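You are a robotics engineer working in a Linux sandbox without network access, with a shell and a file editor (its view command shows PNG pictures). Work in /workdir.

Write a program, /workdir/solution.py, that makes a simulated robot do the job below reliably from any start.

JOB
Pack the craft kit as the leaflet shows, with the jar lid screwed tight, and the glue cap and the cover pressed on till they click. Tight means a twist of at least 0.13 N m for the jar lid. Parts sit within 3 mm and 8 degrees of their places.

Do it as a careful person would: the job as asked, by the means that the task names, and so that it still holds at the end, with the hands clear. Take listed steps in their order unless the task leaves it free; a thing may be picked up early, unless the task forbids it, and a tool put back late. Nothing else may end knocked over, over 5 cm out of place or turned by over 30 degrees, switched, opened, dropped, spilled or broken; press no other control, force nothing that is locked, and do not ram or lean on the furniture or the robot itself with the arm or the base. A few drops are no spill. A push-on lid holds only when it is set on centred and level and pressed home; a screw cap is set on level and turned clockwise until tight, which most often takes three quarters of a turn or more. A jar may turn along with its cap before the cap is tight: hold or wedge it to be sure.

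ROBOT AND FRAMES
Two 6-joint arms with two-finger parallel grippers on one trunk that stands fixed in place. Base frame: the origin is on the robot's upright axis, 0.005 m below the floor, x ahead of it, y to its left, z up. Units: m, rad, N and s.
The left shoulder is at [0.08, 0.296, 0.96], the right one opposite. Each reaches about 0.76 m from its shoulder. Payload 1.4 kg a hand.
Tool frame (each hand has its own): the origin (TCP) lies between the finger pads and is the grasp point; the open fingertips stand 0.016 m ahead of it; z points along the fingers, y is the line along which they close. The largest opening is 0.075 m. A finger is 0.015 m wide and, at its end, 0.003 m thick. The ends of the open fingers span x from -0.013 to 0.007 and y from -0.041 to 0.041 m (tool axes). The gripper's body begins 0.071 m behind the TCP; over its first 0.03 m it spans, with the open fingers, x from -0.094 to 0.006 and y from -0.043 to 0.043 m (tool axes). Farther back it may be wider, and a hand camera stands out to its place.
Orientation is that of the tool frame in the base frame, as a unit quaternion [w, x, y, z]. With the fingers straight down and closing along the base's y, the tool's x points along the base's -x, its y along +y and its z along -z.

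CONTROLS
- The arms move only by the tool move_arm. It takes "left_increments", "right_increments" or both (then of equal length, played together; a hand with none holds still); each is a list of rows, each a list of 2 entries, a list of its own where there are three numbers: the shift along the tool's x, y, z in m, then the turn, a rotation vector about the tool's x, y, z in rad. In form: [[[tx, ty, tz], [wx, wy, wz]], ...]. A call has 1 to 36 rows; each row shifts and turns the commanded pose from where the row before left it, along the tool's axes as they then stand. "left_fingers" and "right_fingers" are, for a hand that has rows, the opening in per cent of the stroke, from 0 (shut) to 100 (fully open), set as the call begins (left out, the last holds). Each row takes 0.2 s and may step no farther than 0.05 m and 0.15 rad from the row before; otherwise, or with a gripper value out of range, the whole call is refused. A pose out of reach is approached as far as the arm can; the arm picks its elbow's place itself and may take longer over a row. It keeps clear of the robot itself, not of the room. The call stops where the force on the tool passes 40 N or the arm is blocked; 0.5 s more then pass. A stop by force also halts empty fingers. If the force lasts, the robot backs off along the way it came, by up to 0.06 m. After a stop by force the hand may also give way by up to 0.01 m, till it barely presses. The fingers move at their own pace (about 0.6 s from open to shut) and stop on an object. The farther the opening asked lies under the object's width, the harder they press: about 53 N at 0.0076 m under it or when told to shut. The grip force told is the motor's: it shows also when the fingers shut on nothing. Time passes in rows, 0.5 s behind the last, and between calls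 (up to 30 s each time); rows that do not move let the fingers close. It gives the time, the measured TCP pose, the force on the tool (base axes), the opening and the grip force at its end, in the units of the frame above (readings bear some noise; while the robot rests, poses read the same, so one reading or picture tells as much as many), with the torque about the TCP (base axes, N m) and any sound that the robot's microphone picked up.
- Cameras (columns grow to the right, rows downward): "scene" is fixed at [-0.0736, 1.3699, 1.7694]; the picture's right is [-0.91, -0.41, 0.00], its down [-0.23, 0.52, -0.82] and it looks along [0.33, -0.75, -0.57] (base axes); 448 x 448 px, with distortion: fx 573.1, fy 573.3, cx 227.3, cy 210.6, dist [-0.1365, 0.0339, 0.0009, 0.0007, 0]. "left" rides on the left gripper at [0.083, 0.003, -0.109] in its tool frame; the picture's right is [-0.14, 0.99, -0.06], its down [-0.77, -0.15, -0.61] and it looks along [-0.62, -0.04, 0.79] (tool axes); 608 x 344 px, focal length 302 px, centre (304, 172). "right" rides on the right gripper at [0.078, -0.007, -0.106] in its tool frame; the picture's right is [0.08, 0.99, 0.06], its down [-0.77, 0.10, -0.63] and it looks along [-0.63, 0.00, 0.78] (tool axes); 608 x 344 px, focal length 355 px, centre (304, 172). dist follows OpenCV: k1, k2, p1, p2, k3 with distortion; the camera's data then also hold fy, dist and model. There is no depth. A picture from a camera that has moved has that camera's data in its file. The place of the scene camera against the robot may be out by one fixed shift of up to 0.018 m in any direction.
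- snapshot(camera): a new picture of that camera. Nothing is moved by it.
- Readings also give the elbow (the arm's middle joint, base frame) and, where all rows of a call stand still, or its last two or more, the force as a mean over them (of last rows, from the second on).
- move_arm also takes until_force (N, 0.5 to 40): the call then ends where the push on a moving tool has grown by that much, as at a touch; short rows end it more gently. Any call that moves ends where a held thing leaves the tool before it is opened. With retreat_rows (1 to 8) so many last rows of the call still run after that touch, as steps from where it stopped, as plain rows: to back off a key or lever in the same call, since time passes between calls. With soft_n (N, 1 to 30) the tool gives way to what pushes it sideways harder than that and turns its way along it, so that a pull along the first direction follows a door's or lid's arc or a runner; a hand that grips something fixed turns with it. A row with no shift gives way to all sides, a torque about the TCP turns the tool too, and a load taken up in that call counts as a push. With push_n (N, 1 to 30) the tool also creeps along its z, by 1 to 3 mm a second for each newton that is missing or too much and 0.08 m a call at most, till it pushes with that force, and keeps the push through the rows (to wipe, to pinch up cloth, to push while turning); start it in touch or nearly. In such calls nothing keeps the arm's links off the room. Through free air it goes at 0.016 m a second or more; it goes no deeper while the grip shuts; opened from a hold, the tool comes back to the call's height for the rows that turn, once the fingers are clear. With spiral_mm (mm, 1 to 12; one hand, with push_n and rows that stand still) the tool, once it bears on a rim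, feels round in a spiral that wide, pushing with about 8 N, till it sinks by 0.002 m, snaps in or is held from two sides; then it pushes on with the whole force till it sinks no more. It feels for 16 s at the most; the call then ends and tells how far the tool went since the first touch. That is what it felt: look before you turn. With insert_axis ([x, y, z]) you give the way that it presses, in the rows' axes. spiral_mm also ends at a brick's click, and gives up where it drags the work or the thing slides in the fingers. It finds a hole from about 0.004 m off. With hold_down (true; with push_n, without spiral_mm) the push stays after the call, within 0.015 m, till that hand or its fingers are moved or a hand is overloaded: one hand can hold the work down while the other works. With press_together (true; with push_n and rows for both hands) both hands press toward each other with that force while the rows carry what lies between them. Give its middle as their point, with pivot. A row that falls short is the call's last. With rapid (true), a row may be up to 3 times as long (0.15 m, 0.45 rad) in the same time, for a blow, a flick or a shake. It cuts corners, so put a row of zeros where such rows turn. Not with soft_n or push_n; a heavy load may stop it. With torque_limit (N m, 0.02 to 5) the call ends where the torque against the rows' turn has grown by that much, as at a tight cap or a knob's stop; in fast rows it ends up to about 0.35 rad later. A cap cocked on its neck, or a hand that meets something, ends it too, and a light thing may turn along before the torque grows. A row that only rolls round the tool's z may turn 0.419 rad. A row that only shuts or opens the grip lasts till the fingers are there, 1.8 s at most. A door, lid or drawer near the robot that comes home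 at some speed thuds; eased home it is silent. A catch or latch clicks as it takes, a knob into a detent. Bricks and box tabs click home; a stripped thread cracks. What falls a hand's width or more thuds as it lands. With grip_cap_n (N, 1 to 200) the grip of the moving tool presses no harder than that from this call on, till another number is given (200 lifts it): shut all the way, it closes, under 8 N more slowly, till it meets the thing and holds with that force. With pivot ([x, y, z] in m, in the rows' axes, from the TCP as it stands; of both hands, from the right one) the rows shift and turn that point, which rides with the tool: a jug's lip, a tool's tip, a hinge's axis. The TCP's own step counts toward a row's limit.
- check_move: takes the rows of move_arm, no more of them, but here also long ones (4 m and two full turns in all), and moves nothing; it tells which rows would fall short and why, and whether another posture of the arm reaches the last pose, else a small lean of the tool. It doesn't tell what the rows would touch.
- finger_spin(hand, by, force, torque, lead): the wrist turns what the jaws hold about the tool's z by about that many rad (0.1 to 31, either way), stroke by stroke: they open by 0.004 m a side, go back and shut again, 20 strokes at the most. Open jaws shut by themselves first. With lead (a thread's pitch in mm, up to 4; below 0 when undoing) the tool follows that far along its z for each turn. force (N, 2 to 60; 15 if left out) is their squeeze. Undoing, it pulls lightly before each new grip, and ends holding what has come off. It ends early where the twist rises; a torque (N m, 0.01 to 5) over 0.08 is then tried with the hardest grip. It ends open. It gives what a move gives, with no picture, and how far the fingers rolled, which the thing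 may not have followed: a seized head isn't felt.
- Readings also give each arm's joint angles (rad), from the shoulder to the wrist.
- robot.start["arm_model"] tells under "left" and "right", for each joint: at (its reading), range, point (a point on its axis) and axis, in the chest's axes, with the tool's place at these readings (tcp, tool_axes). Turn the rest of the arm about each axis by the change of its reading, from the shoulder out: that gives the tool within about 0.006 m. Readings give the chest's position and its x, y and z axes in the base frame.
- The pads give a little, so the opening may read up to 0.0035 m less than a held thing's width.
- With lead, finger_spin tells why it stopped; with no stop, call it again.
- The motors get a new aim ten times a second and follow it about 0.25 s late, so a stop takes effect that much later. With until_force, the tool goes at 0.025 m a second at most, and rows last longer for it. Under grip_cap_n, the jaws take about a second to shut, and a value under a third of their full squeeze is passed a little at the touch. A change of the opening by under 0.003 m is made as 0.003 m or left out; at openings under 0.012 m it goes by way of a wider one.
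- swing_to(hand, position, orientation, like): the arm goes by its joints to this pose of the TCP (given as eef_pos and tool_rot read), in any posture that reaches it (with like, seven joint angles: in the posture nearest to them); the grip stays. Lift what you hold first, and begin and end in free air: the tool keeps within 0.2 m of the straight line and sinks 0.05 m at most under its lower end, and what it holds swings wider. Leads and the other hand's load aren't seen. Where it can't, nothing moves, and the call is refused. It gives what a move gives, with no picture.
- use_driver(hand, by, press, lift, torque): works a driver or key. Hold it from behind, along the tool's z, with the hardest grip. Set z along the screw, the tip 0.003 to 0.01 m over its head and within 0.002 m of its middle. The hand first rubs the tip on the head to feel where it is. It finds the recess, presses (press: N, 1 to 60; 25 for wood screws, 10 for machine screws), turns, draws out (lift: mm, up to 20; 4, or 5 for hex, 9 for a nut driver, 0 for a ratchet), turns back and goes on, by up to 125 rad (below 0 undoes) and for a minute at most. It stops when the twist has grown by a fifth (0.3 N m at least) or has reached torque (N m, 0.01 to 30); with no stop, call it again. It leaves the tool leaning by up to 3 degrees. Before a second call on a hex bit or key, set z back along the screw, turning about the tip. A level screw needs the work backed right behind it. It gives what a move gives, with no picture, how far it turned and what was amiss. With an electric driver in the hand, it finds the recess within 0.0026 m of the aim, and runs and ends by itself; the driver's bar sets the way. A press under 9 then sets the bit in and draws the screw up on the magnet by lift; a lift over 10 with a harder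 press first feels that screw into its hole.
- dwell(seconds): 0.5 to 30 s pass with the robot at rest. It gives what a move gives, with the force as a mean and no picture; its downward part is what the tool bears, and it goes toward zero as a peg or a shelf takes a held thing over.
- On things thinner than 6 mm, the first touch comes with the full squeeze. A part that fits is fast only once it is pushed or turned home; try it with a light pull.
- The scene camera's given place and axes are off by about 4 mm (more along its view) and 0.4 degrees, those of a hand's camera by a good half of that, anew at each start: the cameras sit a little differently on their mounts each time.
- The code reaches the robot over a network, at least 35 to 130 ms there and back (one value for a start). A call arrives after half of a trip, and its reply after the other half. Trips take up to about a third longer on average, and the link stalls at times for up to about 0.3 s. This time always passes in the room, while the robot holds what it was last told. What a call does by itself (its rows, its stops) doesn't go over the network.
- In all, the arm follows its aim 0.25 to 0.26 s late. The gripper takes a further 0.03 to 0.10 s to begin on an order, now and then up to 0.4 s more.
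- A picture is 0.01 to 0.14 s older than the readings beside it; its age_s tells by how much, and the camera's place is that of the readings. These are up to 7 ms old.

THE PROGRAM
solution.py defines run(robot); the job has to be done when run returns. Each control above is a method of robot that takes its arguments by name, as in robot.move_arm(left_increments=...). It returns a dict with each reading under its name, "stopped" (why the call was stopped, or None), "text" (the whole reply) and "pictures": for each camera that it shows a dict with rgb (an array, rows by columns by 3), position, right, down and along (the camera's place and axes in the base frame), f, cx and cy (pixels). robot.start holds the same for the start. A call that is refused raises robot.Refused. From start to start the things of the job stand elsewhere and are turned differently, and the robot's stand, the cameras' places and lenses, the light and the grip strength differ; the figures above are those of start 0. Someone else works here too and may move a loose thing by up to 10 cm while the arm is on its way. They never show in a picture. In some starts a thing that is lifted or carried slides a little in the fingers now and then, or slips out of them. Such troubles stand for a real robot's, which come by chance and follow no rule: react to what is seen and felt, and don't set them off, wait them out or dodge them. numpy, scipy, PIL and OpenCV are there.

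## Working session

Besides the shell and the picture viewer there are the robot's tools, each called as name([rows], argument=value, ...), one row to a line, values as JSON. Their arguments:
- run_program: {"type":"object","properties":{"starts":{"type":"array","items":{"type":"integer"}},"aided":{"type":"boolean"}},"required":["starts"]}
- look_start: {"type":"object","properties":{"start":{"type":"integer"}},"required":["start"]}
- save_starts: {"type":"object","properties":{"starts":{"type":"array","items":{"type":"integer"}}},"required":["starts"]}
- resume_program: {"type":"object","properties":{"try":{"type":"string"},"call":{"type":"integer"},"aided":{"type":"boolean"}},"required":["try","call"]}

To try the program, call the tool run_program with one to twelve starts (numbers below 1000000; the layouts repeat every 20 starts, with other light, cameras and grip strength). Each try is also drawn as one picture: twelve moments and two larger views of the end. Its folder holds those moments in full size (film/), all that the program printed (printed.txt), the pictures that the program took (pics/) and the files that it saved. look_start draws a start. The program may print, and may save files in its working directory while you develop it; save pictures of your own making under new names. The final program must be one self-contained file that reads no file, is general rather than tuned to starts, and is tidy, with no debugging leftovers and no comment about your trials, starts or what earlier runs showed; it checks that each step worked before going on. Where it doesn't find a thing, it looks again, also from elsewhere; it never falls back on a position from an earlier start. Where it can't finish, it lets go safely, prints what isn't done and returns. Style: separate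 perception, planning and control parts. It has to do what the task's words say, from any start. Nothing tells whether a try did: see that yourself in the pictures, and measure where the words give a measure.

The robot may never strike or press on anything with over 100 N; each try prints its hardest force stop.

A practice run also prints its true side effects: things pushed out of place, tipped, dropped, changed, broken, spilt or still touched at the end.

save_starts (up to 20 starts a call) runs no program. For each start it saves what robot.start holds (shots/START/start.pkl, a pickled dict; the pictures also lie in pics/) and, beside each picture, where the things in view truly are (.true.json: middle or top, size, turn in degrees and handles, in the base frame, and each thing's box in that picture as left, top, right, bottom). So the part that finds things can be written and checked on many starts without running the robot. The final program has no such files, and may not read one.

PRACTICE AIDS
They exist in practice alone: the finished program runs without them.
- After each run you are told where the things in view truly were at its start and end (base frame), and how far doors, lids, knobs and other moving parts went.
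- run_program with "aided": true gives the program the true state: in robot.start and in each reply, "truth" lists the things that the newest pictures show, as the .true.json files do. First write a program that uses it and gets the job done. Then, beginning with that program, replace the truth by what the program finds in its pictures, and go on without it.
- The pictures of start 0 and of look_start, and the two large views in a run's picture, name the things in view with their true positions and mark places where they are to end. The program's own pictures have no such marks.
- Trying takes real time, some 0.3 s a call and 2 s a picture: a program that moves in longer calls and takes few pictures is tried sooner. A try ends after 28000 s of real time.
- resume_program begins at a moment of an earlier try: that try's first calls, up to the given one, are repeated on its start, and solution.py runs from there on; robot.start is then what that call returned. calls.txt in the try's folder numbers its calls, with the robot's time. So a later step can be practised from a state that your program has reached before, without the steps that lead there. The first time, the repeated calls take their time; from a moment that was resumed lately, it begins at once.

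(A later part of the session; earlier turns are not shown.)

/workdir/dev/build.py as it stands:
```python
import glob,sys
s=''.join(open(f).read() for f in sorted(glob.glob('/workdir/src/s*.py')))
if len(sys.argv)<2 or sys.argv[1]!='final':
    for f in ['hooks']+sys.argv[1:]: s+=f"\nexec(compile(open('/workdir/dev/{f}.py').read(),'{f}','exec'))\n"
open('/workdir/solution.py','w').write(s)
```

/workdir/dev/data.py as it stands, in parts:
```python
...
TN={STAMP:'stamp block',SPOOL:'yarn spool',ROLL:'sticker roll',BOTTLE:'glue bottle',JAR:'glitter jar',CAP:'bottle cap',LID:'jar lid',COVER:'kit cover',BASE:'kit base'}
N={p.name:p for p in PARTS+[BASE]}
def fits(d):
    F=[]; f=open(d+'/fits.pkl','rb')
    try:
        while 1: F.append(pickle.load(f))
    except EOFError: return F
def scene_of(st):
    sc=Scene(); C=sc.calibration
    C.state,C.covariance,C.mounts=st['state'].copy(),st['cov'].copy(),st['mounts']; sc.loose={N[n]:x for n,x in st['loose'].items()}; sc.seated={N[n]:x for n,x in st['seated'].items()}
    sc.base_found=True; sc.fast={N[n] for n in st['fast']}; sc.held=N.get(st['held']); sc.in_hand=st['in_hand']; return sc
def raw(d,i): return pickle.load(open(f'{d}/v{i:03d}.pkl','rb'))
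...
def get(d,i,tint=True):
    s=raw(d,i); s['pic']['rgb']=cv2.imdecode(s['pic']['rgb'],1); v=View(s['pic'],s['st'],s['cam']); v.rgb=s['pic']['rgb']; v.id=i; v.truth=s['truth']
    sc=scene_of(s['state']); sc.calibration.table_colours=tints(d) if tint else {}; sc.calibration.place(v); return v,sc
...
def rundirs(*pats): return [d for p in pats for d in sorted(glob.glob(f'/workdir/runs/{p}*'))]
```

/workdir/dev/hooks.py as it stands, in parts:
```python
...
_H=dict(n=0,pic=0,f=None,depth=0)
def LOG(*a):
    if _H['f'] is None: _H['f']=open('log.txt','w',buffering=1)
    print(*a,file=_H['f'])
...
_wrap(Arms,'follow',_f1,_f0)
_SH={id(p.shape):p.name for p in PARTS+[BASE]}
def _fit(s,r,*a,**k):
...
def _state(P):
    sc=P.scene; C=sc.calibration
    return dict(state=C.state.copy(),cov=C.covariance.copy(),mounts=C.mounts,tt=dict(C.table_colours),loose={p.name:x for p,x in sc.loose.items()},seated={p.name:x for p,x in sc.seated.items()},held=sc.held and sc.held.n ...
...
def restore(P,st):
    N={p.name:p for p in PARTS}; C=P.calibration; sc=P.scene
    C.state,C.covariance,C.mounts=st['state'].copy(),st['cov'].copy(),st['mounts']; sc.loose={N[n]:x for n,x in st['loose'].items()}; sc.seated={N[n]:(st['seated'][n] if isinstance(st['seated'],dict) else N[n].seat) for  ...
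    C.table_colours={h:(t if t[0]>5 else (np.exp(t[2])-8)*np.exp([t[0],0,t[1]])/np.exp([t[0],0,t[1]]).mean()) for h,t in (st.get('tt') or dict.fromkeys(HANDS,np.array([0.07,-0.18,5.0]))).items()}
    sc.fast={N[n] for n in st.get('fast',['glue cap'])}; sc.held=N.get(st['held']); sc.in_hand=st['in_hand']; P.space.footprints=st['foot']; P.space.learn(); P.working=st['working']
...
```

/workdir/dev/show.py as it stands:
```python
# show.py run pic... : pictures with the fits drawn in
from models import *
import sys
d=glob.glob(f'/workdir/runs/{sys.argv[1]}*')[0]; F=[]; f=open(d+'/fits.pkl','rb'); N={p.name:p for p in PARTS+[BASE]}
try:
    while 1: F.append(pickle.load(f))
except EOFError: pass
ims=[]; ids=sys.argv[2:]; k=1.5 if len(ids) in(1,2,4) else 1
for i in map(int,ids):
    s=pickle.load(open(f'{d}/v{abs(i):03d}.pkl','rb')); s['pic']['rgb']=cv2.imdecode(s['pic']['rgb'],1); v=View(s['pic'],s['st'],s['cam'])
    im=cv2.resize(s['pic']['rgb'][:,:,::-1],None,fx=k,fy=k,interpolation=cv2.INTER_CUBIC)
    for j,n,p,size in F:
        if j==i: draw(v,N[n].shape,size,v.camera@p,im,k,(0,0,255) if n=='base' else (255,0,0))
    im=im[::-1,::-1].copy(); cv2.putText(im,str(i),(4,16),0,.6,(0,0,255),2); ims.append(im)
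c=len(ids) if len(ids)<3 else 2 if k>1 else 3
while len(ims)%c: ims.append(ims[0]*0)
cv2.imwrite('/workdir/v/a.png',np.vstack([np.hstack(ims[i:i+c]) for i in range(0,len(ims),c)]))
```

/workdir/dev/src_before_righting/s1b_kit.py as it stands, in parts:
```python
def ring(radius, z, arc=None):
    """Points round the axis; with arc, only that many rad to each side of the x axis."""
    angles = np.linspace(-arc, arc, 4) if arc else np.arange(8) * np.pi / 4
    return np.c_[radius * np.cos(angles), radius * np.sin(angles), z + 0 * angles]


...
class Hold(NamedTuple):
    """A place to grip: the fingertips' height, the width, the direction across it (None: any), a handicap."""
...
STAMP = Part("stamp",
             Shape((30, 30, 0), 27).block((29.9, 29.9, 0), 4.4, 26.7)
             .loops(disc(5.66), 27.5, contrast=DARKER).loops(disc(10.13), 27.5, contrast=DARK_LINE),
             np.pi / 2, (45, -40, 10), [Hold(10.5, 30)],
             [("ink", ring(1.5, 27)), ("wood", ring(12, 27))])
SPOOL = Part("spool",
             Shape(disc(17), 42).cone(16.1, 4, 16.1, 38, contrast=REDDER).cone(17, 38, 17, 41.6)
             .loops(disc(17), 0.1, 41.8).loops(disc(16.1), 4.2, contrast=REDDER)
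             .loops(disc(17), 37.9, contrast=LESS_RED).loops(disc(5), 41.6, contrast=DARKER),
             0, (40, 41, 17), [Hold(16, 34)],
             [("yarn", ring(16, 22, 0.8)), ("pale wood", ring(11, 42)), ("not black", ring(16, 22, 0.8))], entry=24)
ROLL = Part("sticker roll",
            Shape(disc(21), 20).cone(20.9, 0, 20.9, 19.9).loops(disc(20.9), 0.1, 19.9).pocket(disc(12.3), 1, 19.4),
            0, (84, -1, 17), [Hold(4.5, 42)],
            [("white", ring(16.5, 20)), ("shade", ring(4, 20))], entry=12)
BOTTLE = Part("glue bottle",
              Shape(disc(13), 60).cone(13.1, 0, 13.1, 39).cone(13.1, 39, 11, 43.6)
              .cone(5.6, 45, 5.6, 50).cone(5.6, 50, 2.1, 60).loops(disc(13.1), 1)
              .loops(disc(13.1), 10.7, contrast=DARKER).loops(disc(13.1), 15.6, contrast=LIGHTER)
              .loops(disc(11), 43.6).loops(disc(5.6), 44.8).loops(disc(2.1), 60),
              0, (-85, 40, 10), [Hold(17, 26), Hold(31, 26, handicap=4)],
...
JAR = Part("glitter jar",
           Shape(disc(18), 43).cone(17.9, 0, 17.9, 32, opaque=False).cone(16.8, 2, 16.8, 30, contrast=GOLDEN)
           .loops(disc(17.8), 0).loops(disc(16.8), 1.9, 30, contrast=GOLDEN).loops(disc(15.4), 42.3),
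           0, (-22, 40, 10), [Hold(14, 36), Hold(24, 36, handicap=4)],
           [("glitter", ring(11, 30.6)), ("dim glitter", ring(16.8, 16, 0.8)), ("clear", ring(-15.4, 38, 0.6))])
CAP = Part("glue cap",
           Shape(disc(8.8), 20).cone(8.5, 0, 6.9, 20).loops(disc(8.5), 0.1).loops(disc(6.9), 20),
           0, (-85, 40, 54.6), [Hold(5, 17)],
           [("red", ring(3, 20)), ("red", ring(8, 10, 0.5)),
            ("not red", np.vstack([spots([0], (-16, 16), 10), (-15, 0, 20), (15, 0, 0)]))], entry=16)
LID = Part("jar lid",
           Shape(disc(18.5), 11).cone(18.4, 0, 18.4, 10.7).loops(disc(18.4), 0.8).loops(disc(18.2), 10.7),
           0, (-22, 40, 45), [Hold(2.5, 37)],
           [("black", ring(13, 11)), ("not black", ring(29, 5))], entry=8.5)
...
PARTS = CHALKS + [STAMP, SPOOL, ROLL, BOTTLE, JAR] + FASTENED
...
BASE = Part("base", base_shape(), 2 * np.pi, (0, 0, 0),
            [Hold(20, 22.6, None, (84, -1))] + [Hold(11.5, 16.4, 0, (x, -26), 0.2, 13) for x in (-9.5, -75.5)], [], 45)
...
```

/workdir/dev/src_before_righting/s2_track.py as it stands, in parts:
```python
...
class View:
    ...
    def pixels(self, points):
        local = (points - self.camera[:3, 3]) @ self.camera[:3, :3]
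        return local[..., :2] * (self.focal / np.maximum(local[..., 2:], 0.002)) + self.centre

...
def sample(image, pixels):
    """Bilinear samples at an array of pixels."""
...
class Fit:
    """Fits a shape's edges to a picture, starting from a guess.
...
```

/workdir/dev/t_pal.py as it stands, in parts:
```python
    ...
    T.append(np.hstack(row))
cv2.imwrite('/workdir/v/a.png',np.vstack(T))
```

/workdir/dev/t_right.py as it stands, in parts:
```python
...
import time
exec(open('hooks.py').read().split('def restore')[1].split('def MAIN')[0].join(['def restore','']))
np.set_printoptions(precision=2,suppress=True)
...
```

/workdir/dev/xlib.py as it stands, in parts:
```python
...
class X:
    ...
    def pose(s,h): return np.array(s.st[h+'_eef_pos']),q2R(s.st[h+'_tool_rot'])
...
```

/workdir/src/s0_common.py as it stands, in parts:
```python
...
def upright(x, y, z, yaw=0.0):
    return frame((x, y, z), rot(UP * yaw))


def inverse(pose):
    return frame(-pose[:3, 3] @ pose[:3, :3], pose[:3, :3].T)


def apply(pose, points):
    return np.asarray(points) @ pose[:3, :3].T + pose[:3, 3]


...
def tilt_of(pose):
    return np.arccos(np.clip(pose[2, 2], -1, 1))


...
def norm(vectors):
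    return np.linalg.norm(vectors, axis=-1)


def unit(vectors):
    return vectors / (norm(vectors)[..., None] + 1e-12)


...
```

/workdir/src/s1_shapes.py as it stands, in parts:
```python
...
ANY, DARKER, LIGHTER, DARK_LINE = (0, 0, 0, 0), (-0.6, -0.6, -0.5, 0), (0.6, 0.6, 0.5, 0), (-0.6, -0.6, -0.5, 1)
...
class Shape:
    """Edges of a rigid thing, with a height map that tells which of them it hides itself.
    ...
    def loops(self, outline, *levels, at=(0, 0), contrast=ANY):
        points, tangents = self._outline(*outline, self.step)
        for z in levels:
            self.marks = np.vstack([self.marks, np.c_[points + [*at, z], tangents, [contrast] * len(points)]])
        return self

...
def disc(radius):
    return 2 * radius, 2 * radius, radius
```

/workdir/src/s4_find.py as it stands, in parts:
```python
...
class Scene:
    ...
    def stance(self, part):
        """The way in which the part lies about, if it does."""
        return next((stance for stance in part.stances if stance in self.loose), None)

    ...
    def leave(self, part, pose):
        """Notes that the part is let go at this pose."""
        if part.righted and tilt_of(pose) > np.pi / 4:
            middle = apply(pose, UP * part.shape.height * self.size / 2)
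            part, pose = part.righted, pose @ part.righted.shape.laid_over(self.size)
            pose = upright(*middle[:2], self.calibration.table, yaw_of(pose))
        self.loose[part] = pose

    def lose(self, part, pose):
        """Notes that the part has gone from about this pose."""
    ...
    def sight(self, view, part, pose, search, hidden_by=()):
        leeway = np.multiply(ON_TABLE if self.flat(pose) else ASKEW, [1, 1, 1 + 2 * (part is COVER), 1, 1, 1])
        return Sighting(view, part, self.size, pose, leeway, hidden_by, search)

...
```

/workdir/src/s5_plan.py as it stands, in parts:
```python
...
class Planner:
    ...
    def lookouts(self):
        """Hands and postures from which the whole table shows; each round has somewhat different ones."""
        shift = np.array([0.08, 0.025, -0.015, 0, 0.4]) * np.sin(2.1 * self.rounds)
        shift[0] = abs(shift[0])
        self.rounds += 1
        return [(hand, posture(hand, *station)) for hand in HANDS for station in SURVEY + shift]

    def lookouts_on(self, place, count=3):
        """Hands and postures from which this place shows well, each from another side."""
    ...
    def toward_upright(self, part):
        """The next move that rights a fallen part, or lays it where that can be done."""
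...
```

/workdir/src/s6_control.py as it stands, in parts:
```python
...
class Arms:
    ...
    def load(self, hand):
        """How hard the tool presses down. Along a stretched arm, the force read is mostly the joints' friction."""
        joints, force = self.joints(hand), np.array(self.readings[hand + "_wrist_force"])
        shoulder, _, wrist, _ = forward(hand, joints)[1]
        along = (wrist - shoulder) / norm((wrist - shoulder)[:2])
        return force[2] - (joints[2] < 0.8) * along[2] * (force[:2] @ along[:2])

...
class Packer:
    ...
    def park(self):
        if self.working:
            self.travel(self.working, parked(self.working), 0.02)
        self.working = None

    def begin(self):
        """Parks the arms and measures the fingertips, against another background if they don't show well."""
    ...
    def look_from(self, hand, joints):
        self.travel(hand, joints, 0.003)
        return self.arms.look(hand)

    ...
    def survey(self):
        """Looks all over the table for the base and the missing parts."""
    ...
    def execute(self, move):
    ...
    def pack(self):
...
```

```bash
cd /workdir/dev; cat > x_tip.py <<'E'
# practice only: lays parts over, so that there are fallen parts to look at and to right
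def tip(P,part,upturn=False):
    sc=P.scene; lying=part.stances[1]; flip=upright(0,0,0,np.pi); leave=sc.leave; done=[]
    if upturn: mover,result=lying,part.stances[2]
    else: mover,result=part,lying
    def my_leave(p,pose):
        leave(p,pose)
        if p is mover and tilt_of(pose)>0.8: sc.loose[result]=sc.loose.pop(p.righted)@flip; done.append(1)
    sc.leave=my_leave; keep=part.holds; R=P.planner.rightings
    if upturn:
        lo=part.shape.laid_over; part.shape.laid_over=lambda size=1:lo(size) if size==1 else flip@lo(size)
    else: part.righted=lying; part.holds=[Hold(max(part.shape.height/2-9,2.5),keep[0].width,s*np.pi/2) for s in(-1,1)]
    try:
        for _ in range(5):
            if done or mover not in sc.loose: break
            m=P.planner.toward_upright(mover)
            if not m: break
            try: P.execute(m)
            except Setback as s: print(s)
    finally:
        del sc.leave; part.righted=None; part.holds=keep; part.shape.__dict__.pop('laid_over',None)
    LOG('TIPPED',result.name,bool(done),result in sc.loose)
    return bool(done)
def MAIN(P):
    sc=P.scene; P.begin(); P.survey(); mode=open('/workdir/dev/tip.txt').read().split()
    for up in (False,True):
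        for part in [STAMP,SPOOL,ROLL,BOTTLE,JAR,CAP,LID]:
            if up and (len(part.stances)<3 or 'up' not in mode): continue
            if tip(P,part,up) and 'look' in mode:
                st=sc.stance(part); place=sc.loose[st][:3,3] if st else sc.lost[part]
                for h,j in P.planner.lookouts_on(place): P.look_from(h,j)
        if 'look' in mode: [P.look_from(h,j) for h,j in P.planner.lookouts()]
    if 'pack' in mode:
        P.park(); pickle.dump(_state(P),open(f"state_{_H['n']}.pkl",'wb')); LOG('ALLTIPPED',_H['n'])
        for st in [s for s in sc.loose if s.righted]: sc.lose(st,sc.loose[st])
        P.begin=lambda:None; P.pack()
E
python - <<'E'
import re
s=open('hooks.py').read()
s=s.replace("_SH={id(p.shape):p.name for p in PARTS+[BASE]}","ALL=[s for p in PARTS+[BASE] for s in p.stances]\n_SH={id(p.shape):p.name for p in ALL[::-1]}").replace("N={p.name:p for p in PARTS};","N={p.name:p for p in ALL};")
open('hooks.py','w').write(s)
for f in('data.py','show.py'):
    s=open(f).read().replace("N={p.name:p for p in PARTS+[BASE]}","ALL=[s for p in PARTS+[BASE] for s in p.stances]; N={p.name:p for p in ALL}"); open(f,'w').write(s)
E
echo look up > tip.txt; python build.py x_tip
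```

```text
(no output)
```

run_program(starts=[233,230], aided=true)

```text
start 233: the program ran to its end; ended at 727 s after 390 calls; force stops 0; side effects: none; picture: runs/054_start233/film.png
truly, at the start (base frame, m): kit base middle [0.538, -0.159, 0.767], turned -89.0 degrees; chalk pastel middle [0.374, 0.12, 0.755], turned -151.0 degrees; chalk pastel middle [0.339, 0.187, 0.755], turned 169.0 degrees; chalk pastel middle [0.601, 0.073, 0.755], turned -99.0 degrees; chalk pastel middle [0.271, 0.03, 0.755], turned -94.0 degrees; glue bottle middle [0.499, 0.077, 0.776], turned 171.0 degrees; glitter jar middle [0.669, -0.013, 0.768], turned -9.0 degrees; yarn spool middle [0.219, -0.343, 0.767], turned -147.0 degrees; sticker roll middle [0.366, -0.042, 0.757], turned 152.0 degrees; stamp block middle [0.31, -0.182, 0.761], turned 3.0 degrees; bottle cap middle [0.392, -0.172, 0.757], turned -6.0 degrees; jar lid middle [0.22, -0.449, 0.753], turned 52.0 degrees; kit cover middle [0.461, -0.484, 0.795], turned -27.0 degrees; saturn ball middle [0.379, 0.384, 0.777], turned -82.0 degrees; venus ball middle [0.308, 0.426, 0.773], turned -122.0 degrees; jupiter ball middle [0.462, 0.394, 0.783], turned -110.0 degrees
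truly, at the end (base frame, m): 
stopped in row 5 (left hand): the held thing left the tool; the commanded pose is now the measured one
the spool has slipped out
stopped in row 21 (right hand): the held thing left the tool; the commanded pose is now the measured one
the lying glitter jar isn't where it was

start 230: the program ran to its end; ended at 411 s after 228 calls; force stops 0; side effects: none; picture: runs/054_start230/film.png
truly, at the start (base frame, m): kit base middle [0.517, -0.05, 0.762], turned -91.0 degrees; chalk pastel middle [0.369, -0.134, 0.75], turned 132.0 degrees; chalk pastel middle [0.333, -0.265, 0.75], turned -46.0 degrees; chalk pastel middle [0.486, 0.182, 0.75], turned 173.0 degrees; chalk pastel middle [0.635, -0.148, 0.75], turned -28.0 degrees; glue bottle middle [0.386, -0.432, 0.772], turned 36.0 degrees; glitter jar middle [0.646, -0.056, 0.763], turned -103.0 degrees; yarn spool middle [0.406, 0.261, 0.763], turned -49.0 degrees; sticker roll middle [0.357, -0.062, 0.752], turned 43.0 degrees; stamp block middle [0.417, 0.079, 0.756], turned 46.0 degrees; bottle cap middle [0.431, -0.273, 0.752], turned 143.0 degrees; jar lid middle [0.343, 0.035, 0.748], turned 124.0 degrees; kit cover middle [0.623, -0.411, 0.792], turned -122.0 degrees
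truly, at the end (base frame, m): 
the glitter jar has moved
turn {BASE: None if base is None else level(base), **self.scene.observe_loose(view)}
                                                           ~~~~~~~~~~~~~~~~~~~~~~~~^^^^^^
  File "solution.py", line 1145, in observe_loose
    self.find_parts([view], [part], around(self.lost[part]))
                                           ~~~~~~~~~^^^^^^
KeyError: <<run_path>.Fallen object at 0x7f5f1695ecf0>
```

```bash
cd /workdir/dev; for n in 233 230; do grep -E "^MOVE|TIPPED|SETB|!#|pic|FIND" ../runs/054_start$n/log.txt | awk '/pic/{p=$3; next} {print p, $0}' | cut -c1-170 | tail -n +2; done; cat > t_.py <<'E'
from data import *
for d in rundirs('054'):
    last={}
    for f in sorted(glob.glob(d+'/v*.pkl')):
        for t in pickle.load(open(f,'rb'))['truth'] or []:
            if t['name'] in TN.values():
                k=(t['tilt'],np.array(t['centre']))
                if t['name'] in last and (abs(k[0]-last[t['name']][0])>3 or norm(k[1]-last[t['name']][1])>0.004) and t['foot_top_z'][0]<z0+0.003: print(f[-7:-4],t['name'],t['tilt'],t['centre'][:2],end='; ')
                last[t['name']]=k
                if t['name']=='kit base': z0=t['foot_top_z'][0]
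    print()
E
python t_.py
```

```text
20 MOVE @39 stamp relay left lean44 w30 cost1.0 [ 311.3 -179.4] [ 300.3 -190.4] cpu47
24   !#52 move l n25 t102.3 [ 298.3 -187.2  834.5] F [ 0.  -0.7 -0.3] Mz 0.01 o 0.0  stopped in row 5 (left hand): the held thing left the tool; the commanded pose is now
24 SETBACK stopped in row 5 (left hand): the held thing left the tool; the commanded pose is now the measured one
24 TIPPED lying stamp False False
24 MOVE @54 spool relay right lean17 w34 cost2.4 [ 220.5 -344.3] [ 425. -300.] cpu53
30 MOVE @72 spool relay right lean49 w34 cost0.5 [ 426.2 -299.6] [ 420.6 -320.6] cpu58
34   !#82 move r n21 t162.1 [ 424.5 -302.7  797. ] F [-0.4  0.3  2.6] Mz -0.01 o 0.0107  stopped in row 21 (right hand): the held thing left the tool; the commanded pose 
34 SETBACK stopped in row 21 (right hand): the held thing left the tool; the commanded pose is now the measured one
34 SETBACK the spool has slipped out
34 TIPPED lying spool False False
34 MOVE @86 sticker roll relay left lean44 w42 cost0.7 [365.  -38.6] [374.3 -33.2] cpu63
40 TIPPED lying sticker roll True True
43 MOVE @110 glue bottle relay left lean49 w26 cost0.6 [496.5  85.1] [511.3 110.9] cpu70
49 TIPPED lying glue bottle True True
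52 MOVE @134 glitter jar relay left lean49 w36 cost2.8 [665.8  -2.1] [ 400. -250.] cpu76
58 MOVE @151 glitter jar relay right lean49 w36 cost0.6 [ 400.5 -251.9] [ 394.7 -273.3] cpu82
64 TIPPED lying glitter jar True True
67 MOVE @176 glue cap relay right lean44 w17 cost0.8 [ 391.8 -167.4] [ 382.1 -161.8] cpu90
73 TIPPED lying glue cap True True
76 MOVE @198 jar lid relay right lean0 w37 cost2.3 [ 225.6 -448.3] [ 325. -125.] cpu95
82 MOVE @217 jar lid relay right lean49 w37 cost1.0 [ 324.1 -125.3] [ 327.  -130.4] cpu100
88 TIPPED lying jar lid True True
107 TIPPED upturned stamp False False
107 MOVE @280 lying glitter jar relay right lean0 w36 cost1.8 [ 398.4 -253.9] [ 400. -250.] cpu107
113 MOVE @297 lying glitter jar relay right lean49 w36 cost0.6 [ 395.7 -254.2] [ 390.9 -272.4] cpu112
114 SETBACK the lying glitter jar isn't where it was
114 TIPPED upturned glitter jar False False
114 MOVE @301 lying glue cap relay right lean44 w17 cost1.3 [ 386.5 -170.3] [ 383.8 -160.5] cpu116
120 TIPPED upturned glue cap True True
123 MOVE @329 lying jar lid relay right lean27 w37 cost0.9 [ 321.6 -130.4] [ 306.3 -121.5] cpu122
129 TIPPED upturned jar lid True True
20 MOVE @39 stamp relay left lean49 w30 cost0.6 [408.8  82.7] [416.2  95.4] cpu47
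26 TIPPED lying stamp True True
29 MOVE @66 spool relay left lean49 w34 cost0.8 [398.9 264.9] [393.2 286.5] cpu52
35 TIPPED lying spool True True
38 MOVE @90 sticker roll relay right lean44 w42 cost0.8 [349.8 -56.8] [357.7 -64.6] cpu55
44 TIPPED lying sticker roll True True
47 MOVE @115 glue bottle relay right lean44 w26 cost0.5 [ 381.3 -426.8] [ 365.9 -453.5] cpu61
53 TIPPED lying glue bottle True True
56 MOVE @138 glitter jar relay right lean40 w36 cost2.5 [652.5 -51.5] [ 400. -200.] cpu64
57 SETBACK the glitter jar has moved
57 MOVE @142 glitter jar relay right lean40 w36 cost3.0 [639.6 -55.5] [ 400. -200.] cpu67
63 MOVE @160 glitter jar relay right lean49 w36 cost0.5 [ 404.4 -197.1] [ 388.1 -180.8] cpu71
69 TIPPED lying glitter jar True True
72 MOVE @182 glue cap relay right lean44 w17 cost0.8 [ 423.3 -270. ] [ 420.3 -258.8] cpu78
78 TIPPED lying glue cap True True
81 MOVE @205 jar lid relay left lean49 w37 cost1.1 [335.9  34.5] [340.9  39.4] cpu82
026 stamp block 90 [0.416, 0.077]; 035 yarn spool 90 [0.4, 0.264]; 044 sticker roll 91 [0.361, -0.054]; 053 glue bottle 90 [0.387, -0.437]; 063 glitter jar 0 [0.412, -0.199]; 069 glitter jar 90 [0.41, -0.197]; 078 bottle cap 93 [0.43, -0.269]; 
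025 stamp block 0 [0.321, -0.181]; 030 yarn spool 0 [0.424, -0.304]; 035 yarn spool 90 [0.426, -0.296]; 040 sticker roll 91 [0.368, -0.045]; 049 glue bottle 90 [0.505, 0.081]; 058 glitter jar 0 [0.398, -0.258]; 064 glitter jar 90 [0.399, -0.26]; 073 bottle cap 93 [0.388, -0.173]; 082 jar lid 0 [0.326, -0.128]; 088 jar lid 90 [0.322, -0.134]; 113 glitter jar 90 [0.395, -0.258]; 120 bottle cap 93 [0.393, -0.196]; 
```

```bash
cd /workdir/dev; cat > crops.py <<'E'
# crops.py run:pic:part ... : crops round the true place of the part
from data import *
import sys
T=[]
for a in sys.argv[1:]:
    r,i,n=a.split(':'); d=rundirs(r)[0]; v,sc=get(d,int(i),False); C=sc.calibration
    b=next(t for j in range(3,21) for t in raw(d,j)['truth'] if t['name']=='kit base'); B0=scene_of(raw(d,22)['state']).calibration.base; G=B0@inverse(upright(*b['centre'][:2],b['foot_top_z'][0],np.radians(b['yaw'])))
    t=[t for t in v.truth if n in t['name'] and not(n=='bottle' and 'cap' in t['name']) and not(n=='jar' and 'lid' in t['name'])]
    im=np.zeros((230,230,3),np.uint8)
    if t:
        p=apply(G,np.array(t[0]['centre'])); u=v.pixels(p); s=int(v.focal*0.085/norm(p-v.camera[:3,3]))
        im=cv2.resize(cv2.getRectSubPix(v.rgb,(s,s),tuple(map(float,u))),(230,230),interpolation=cv2.INTER_CUBIC)[::-1,::-1,::-1].copy()
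    cv2.putText(im,f"{i} t{t[0]['tilt'] if t else '?'}",(3,14),0,.5,(255,0,0),1); T.append(im)
while len(T)%7 and len(T)>7: T.append(T[0]*0)
cv2.imwrite('/workdir/v/a.png',np.vstack([np.hstack(T[i:i+7]) for i in range(0,len(T),7)]))
E
A=054_start230; B=054_start233; python crops.py $A:26:stamp $A:27:stamp $A:28:stamp $A:29:stamp $A:35:spool $A:36:spool $A:38:spool $A:44:roll $A:45:roll $B:42:roll $A:53:bottle $A:54:bottle $B:50:bottle $B:52:bottle $A:69:jar $A:70:jar $B:66:jar $B:108:jar $B:114:jar $A:78:cap $A:79:cap $B:116:cap $B:120:cap $B:88:lid $B:89:lid $B:91:lid $B:129:lid $B:130:lid
```

```text
(no output)
```

View /workdir/v/a.png

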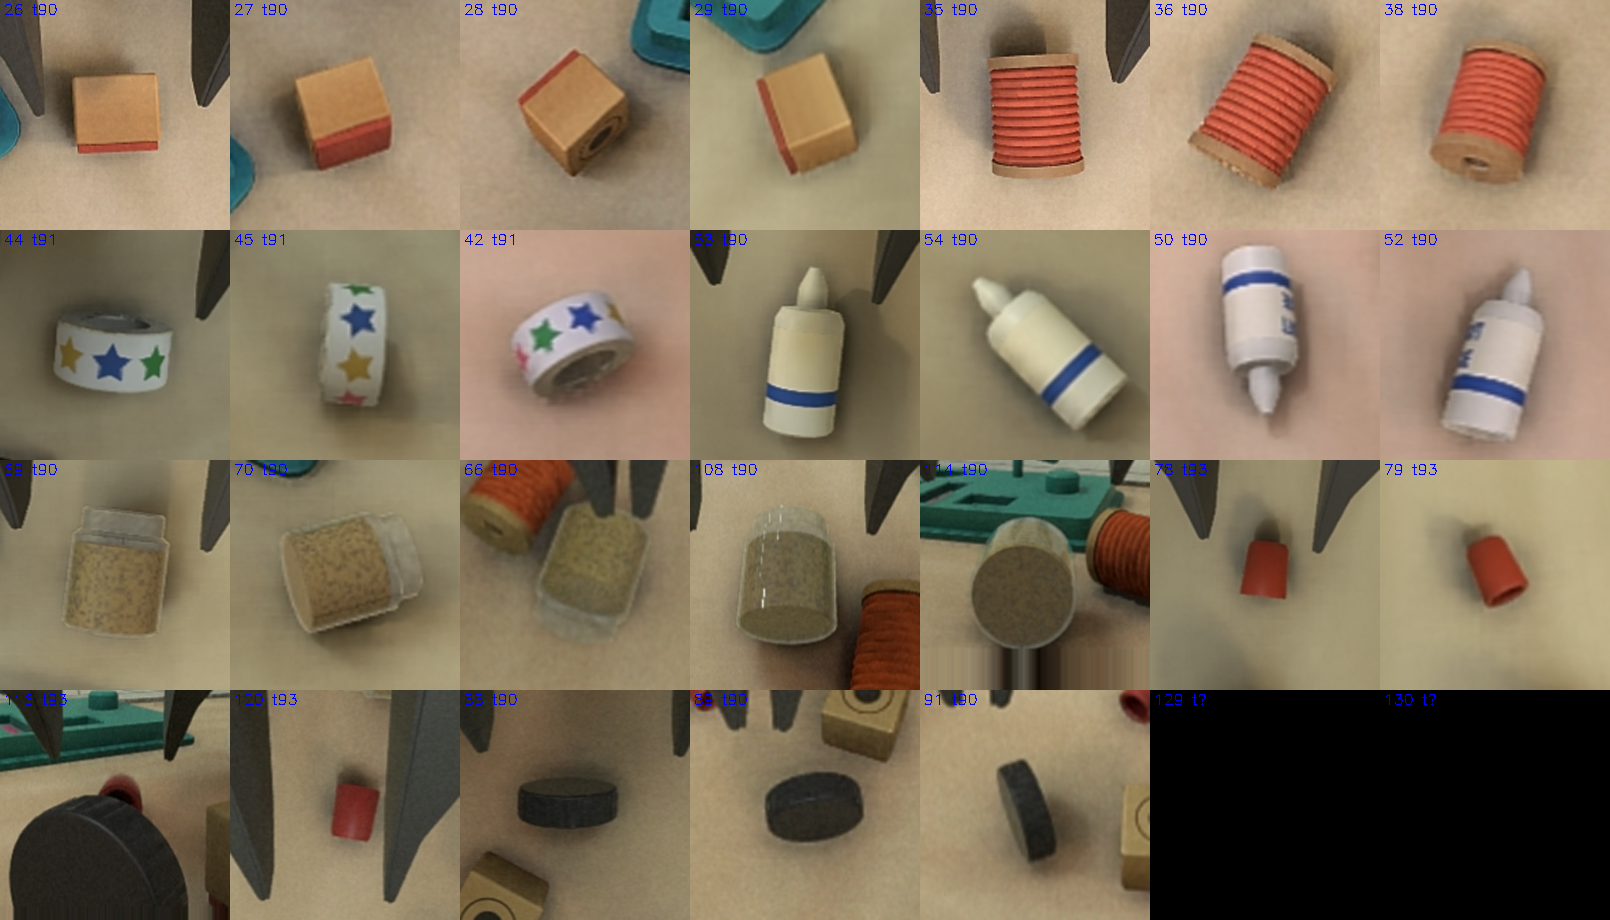

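```bash
cd /workdir/dev; python show.py 054_start233 23 24 33 34 126 127 128 129 130; ./ctx 054_start233 '329,348' 'lid' | grep -v "^    fit" | cut -c1-150; tail -5 ../runs/054_start233/printed.txt
```

```text
 #147 move l n7 t302.1 [ 388.6 -255.9 796.2] F [-1.4 2.4 1.1] Mz -0.01 o 0.0323 uf 
 #148 move l n6 t303.9 [ 390. -258. 792.] F [-0.3 -0.3 1.6] Mz 0.06 o 0.0323 
 #149 move l n2 t305.1 [ 390.1 -258.1 790.6] F [-0.9 2.6 1.2] Mz 0.04 o 0.0483 
 #150 move l n11 t307.9 [ 375.7 -227. 831.8] F [ 2.2 -4.7 -1.7] Mz 0.03 o 0.0483 
 fit 58 jar lid q0.83 c0.63 sh0.66 n86 [ 1.1 0.5 2.4 -0.1 -0. 0. ]
MOVE @151 glitter jar relay right lean49 w36 cost0.6 [ 400.5 -251.9] [ 394.7 -273.3] cpu82
 #152 move l n18 t316.6 [ 245.3 271.6 1039.4] F [-0.2 0.6 -1.6] Mz -0.02 o 0.021 
 #153 move r n11 t319.4 [ 360.3 -263.5 814. ] F [-0.2 1.6 2.5] Mz -0.03 o 0.0482 
stopped in row 5 (left hand): the held thing left the tool; the commanded pose is now the measured one
the spool has slipped out
stopped in row 21 (right hand): the held thing left the tool; the commanded pose is now the measured one
the lying glitter jar isn't where it was
```

View /workdir/v/a.png

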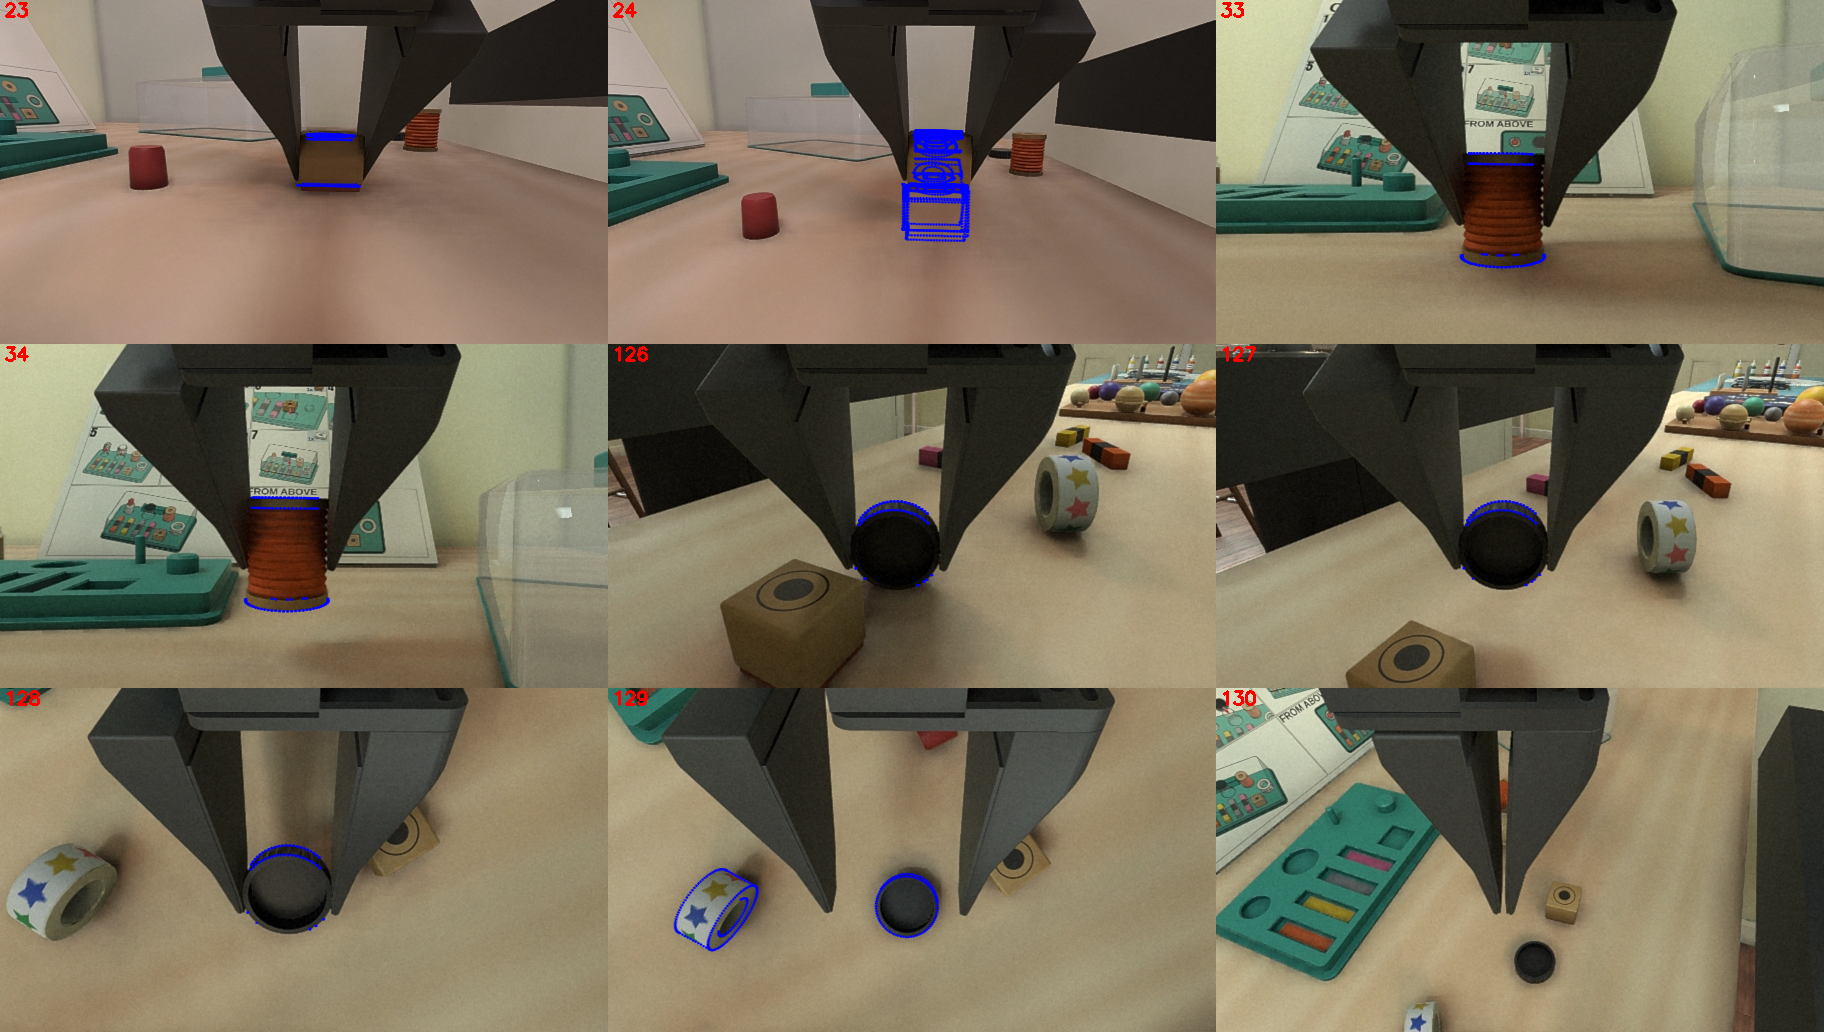

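```bash
cd /workdir/dev; cat > t_hollow.py <<'E'
from data import *
import os,multiprocessing as mp
np.set_printoptions(precision=2,suppress=True,linewidth=200)
HS=[Shape(disc(18.5),11).loops(disc(r),10.9,contrast=DARKER) for r in(15.4,15.9)]
def one(d):
    out=[]
    for i in sorted({f[0] for f in fits(d) if f[1]=='jar lid' and norm(f[2][:3,3])<0.2}):
        s=raw(d,i)
        if s['state']['held']: continue
        try: v,sc=get(d,i)
        except Exception: continue
        st=sc.stance(LID)
        if st is None or st is LID.stances[1]: continue
        f=sc.sight(v,LID,sc.loose[st],20)
        el=unit(v.camera[:3,3]-f.pose[:3,3])[2]
        if f.share<0.9 or f.quality<0.5 or el<0.45: continue
        rs=np.arange(12,18.1,1); I=np.array([sample(v.image,v.pixels(apply(f.pose,ring(r,10.9)*sc.size))).mean(-1) for r in rs])
        out.append((d[-12:],i,[t['tilt'] for t in v.truth or [] if t['name']=='jar lid'],el,np.median(I[5]-I[2:4].min(0)),*[Fit(v,h,sc.size,f.pose,[3e-4]*3+[1e-3]*3,spread=1.5).quality for h in HS],np.median(I,1).round()))
    return out
with mp.Pool(2) as P: R=sum(P.map(one,[d for d in rundirs('03','04','05') if os.path.exists(d+'/fits.pkl')]),[])
print(len(R))
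for r in sorted(R,key=lambda r:-r[6])[:22]: print(*r[:3],np.array(r[3:7]),r[7])
E
python t_hollow.py
```

```text
306
044_start202 168 [180] [ 0.82 32.55  0.6   0.83] [13.  8.  8.  8. 32. 40. 42.]
044_start202 169 [180] [ 0.8  29.26  0.59  0.83] [12.  7.  7.  7. 28. 35. 39.]
044_start202 80 [180] [ 0.84 38.71  0.6   0.81] [28. 15. 12. 16. 44. 51. 59.]
044_start202 175 [180] [ 0.88 25.48  0.58  0.81] [ 8.  7.  5.  6. 21. 29. 44.]
044_start202 176 [180] [ 0.87 22.27  0.53  0.79] [ 5.  4.  3.  4. 19. 25. 37.]
044_start202 81 [180] [ 0.83 34.71  0.58  0.79] [21. 12. 11. 11. 36. 44. 52.]
044_start202 66 [180] [ 0.86 38.4   0.51  0.78] [31. 18. 14. 14. 44. 50. 55.]
044_start202 65 [180] [ 0.88 34.65  0.52  0.77] [30. 17. 13. 13. 40. 45. 48.]
044_start202 33 [180] [ 0.83 26.96  0.56  0.76] [12.  7.  7.  5. 23. 31. 45.]
044_start202 121 [180] [ 0.63 46.26  0.62  0.7 ] [ 9.  7.  9. 13. 38. 56. 79.]
044_start202 28 [] [ 0.82 27.57  0.53  0.68] [ 8.  8.  8. 10. 32. 35. 37.]
044_start202 29 [] [ 0.81 25.17  0.51  0.67] [ 6.  7.  6.  7. 23. 30. 30.]
040_start174 137 [0] [ 0.46 -2.89  0.38  0.42] [53. 53. 53. 53. 52. 50. 78.]
044_start202 211 [180] [0.83 1.92 0.23 0.4 ] [14. 14. 13. 16. 21. 20. 29.]
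046_start214 147 [0] [ 0.45 -1.67  0.36  0.39] [55. 55. 55. 55. 55. 54. 93.]
046_start207 127 [0] [0.49 0.64 0.37 0.38] [51. 52. 51. 50. 48. 51. 85.]
040_start174 132 [0] [ 0.49 -1.12  0.36  0.38] [46. 47. 47. 46. 47. 46. 72.]
040_start174 133 [0] [ 0.46 -4.27  0.38  0.38] [46. 46. 47. 47. 46. 43. 69.]
046_start214 142 [0] [ 0.48 -0.04  0.35  0.38] [50. 51. 51. 50. 49. 49. 73.]
042_start169 160 [0] [0.51 3.19 0.36 0.37] [42. 42. 42. 41. 41. 43. 66.]
042_start169 165 [0] [0.52 1.29 0.37 0.37] [43. 44. 43. 44. 44. 46. 84.]
046_start214 143 [0] [ 0.45 -1.61  0.37  0.37] [52. 53. 53. 51. 52. 50. 83.]
```

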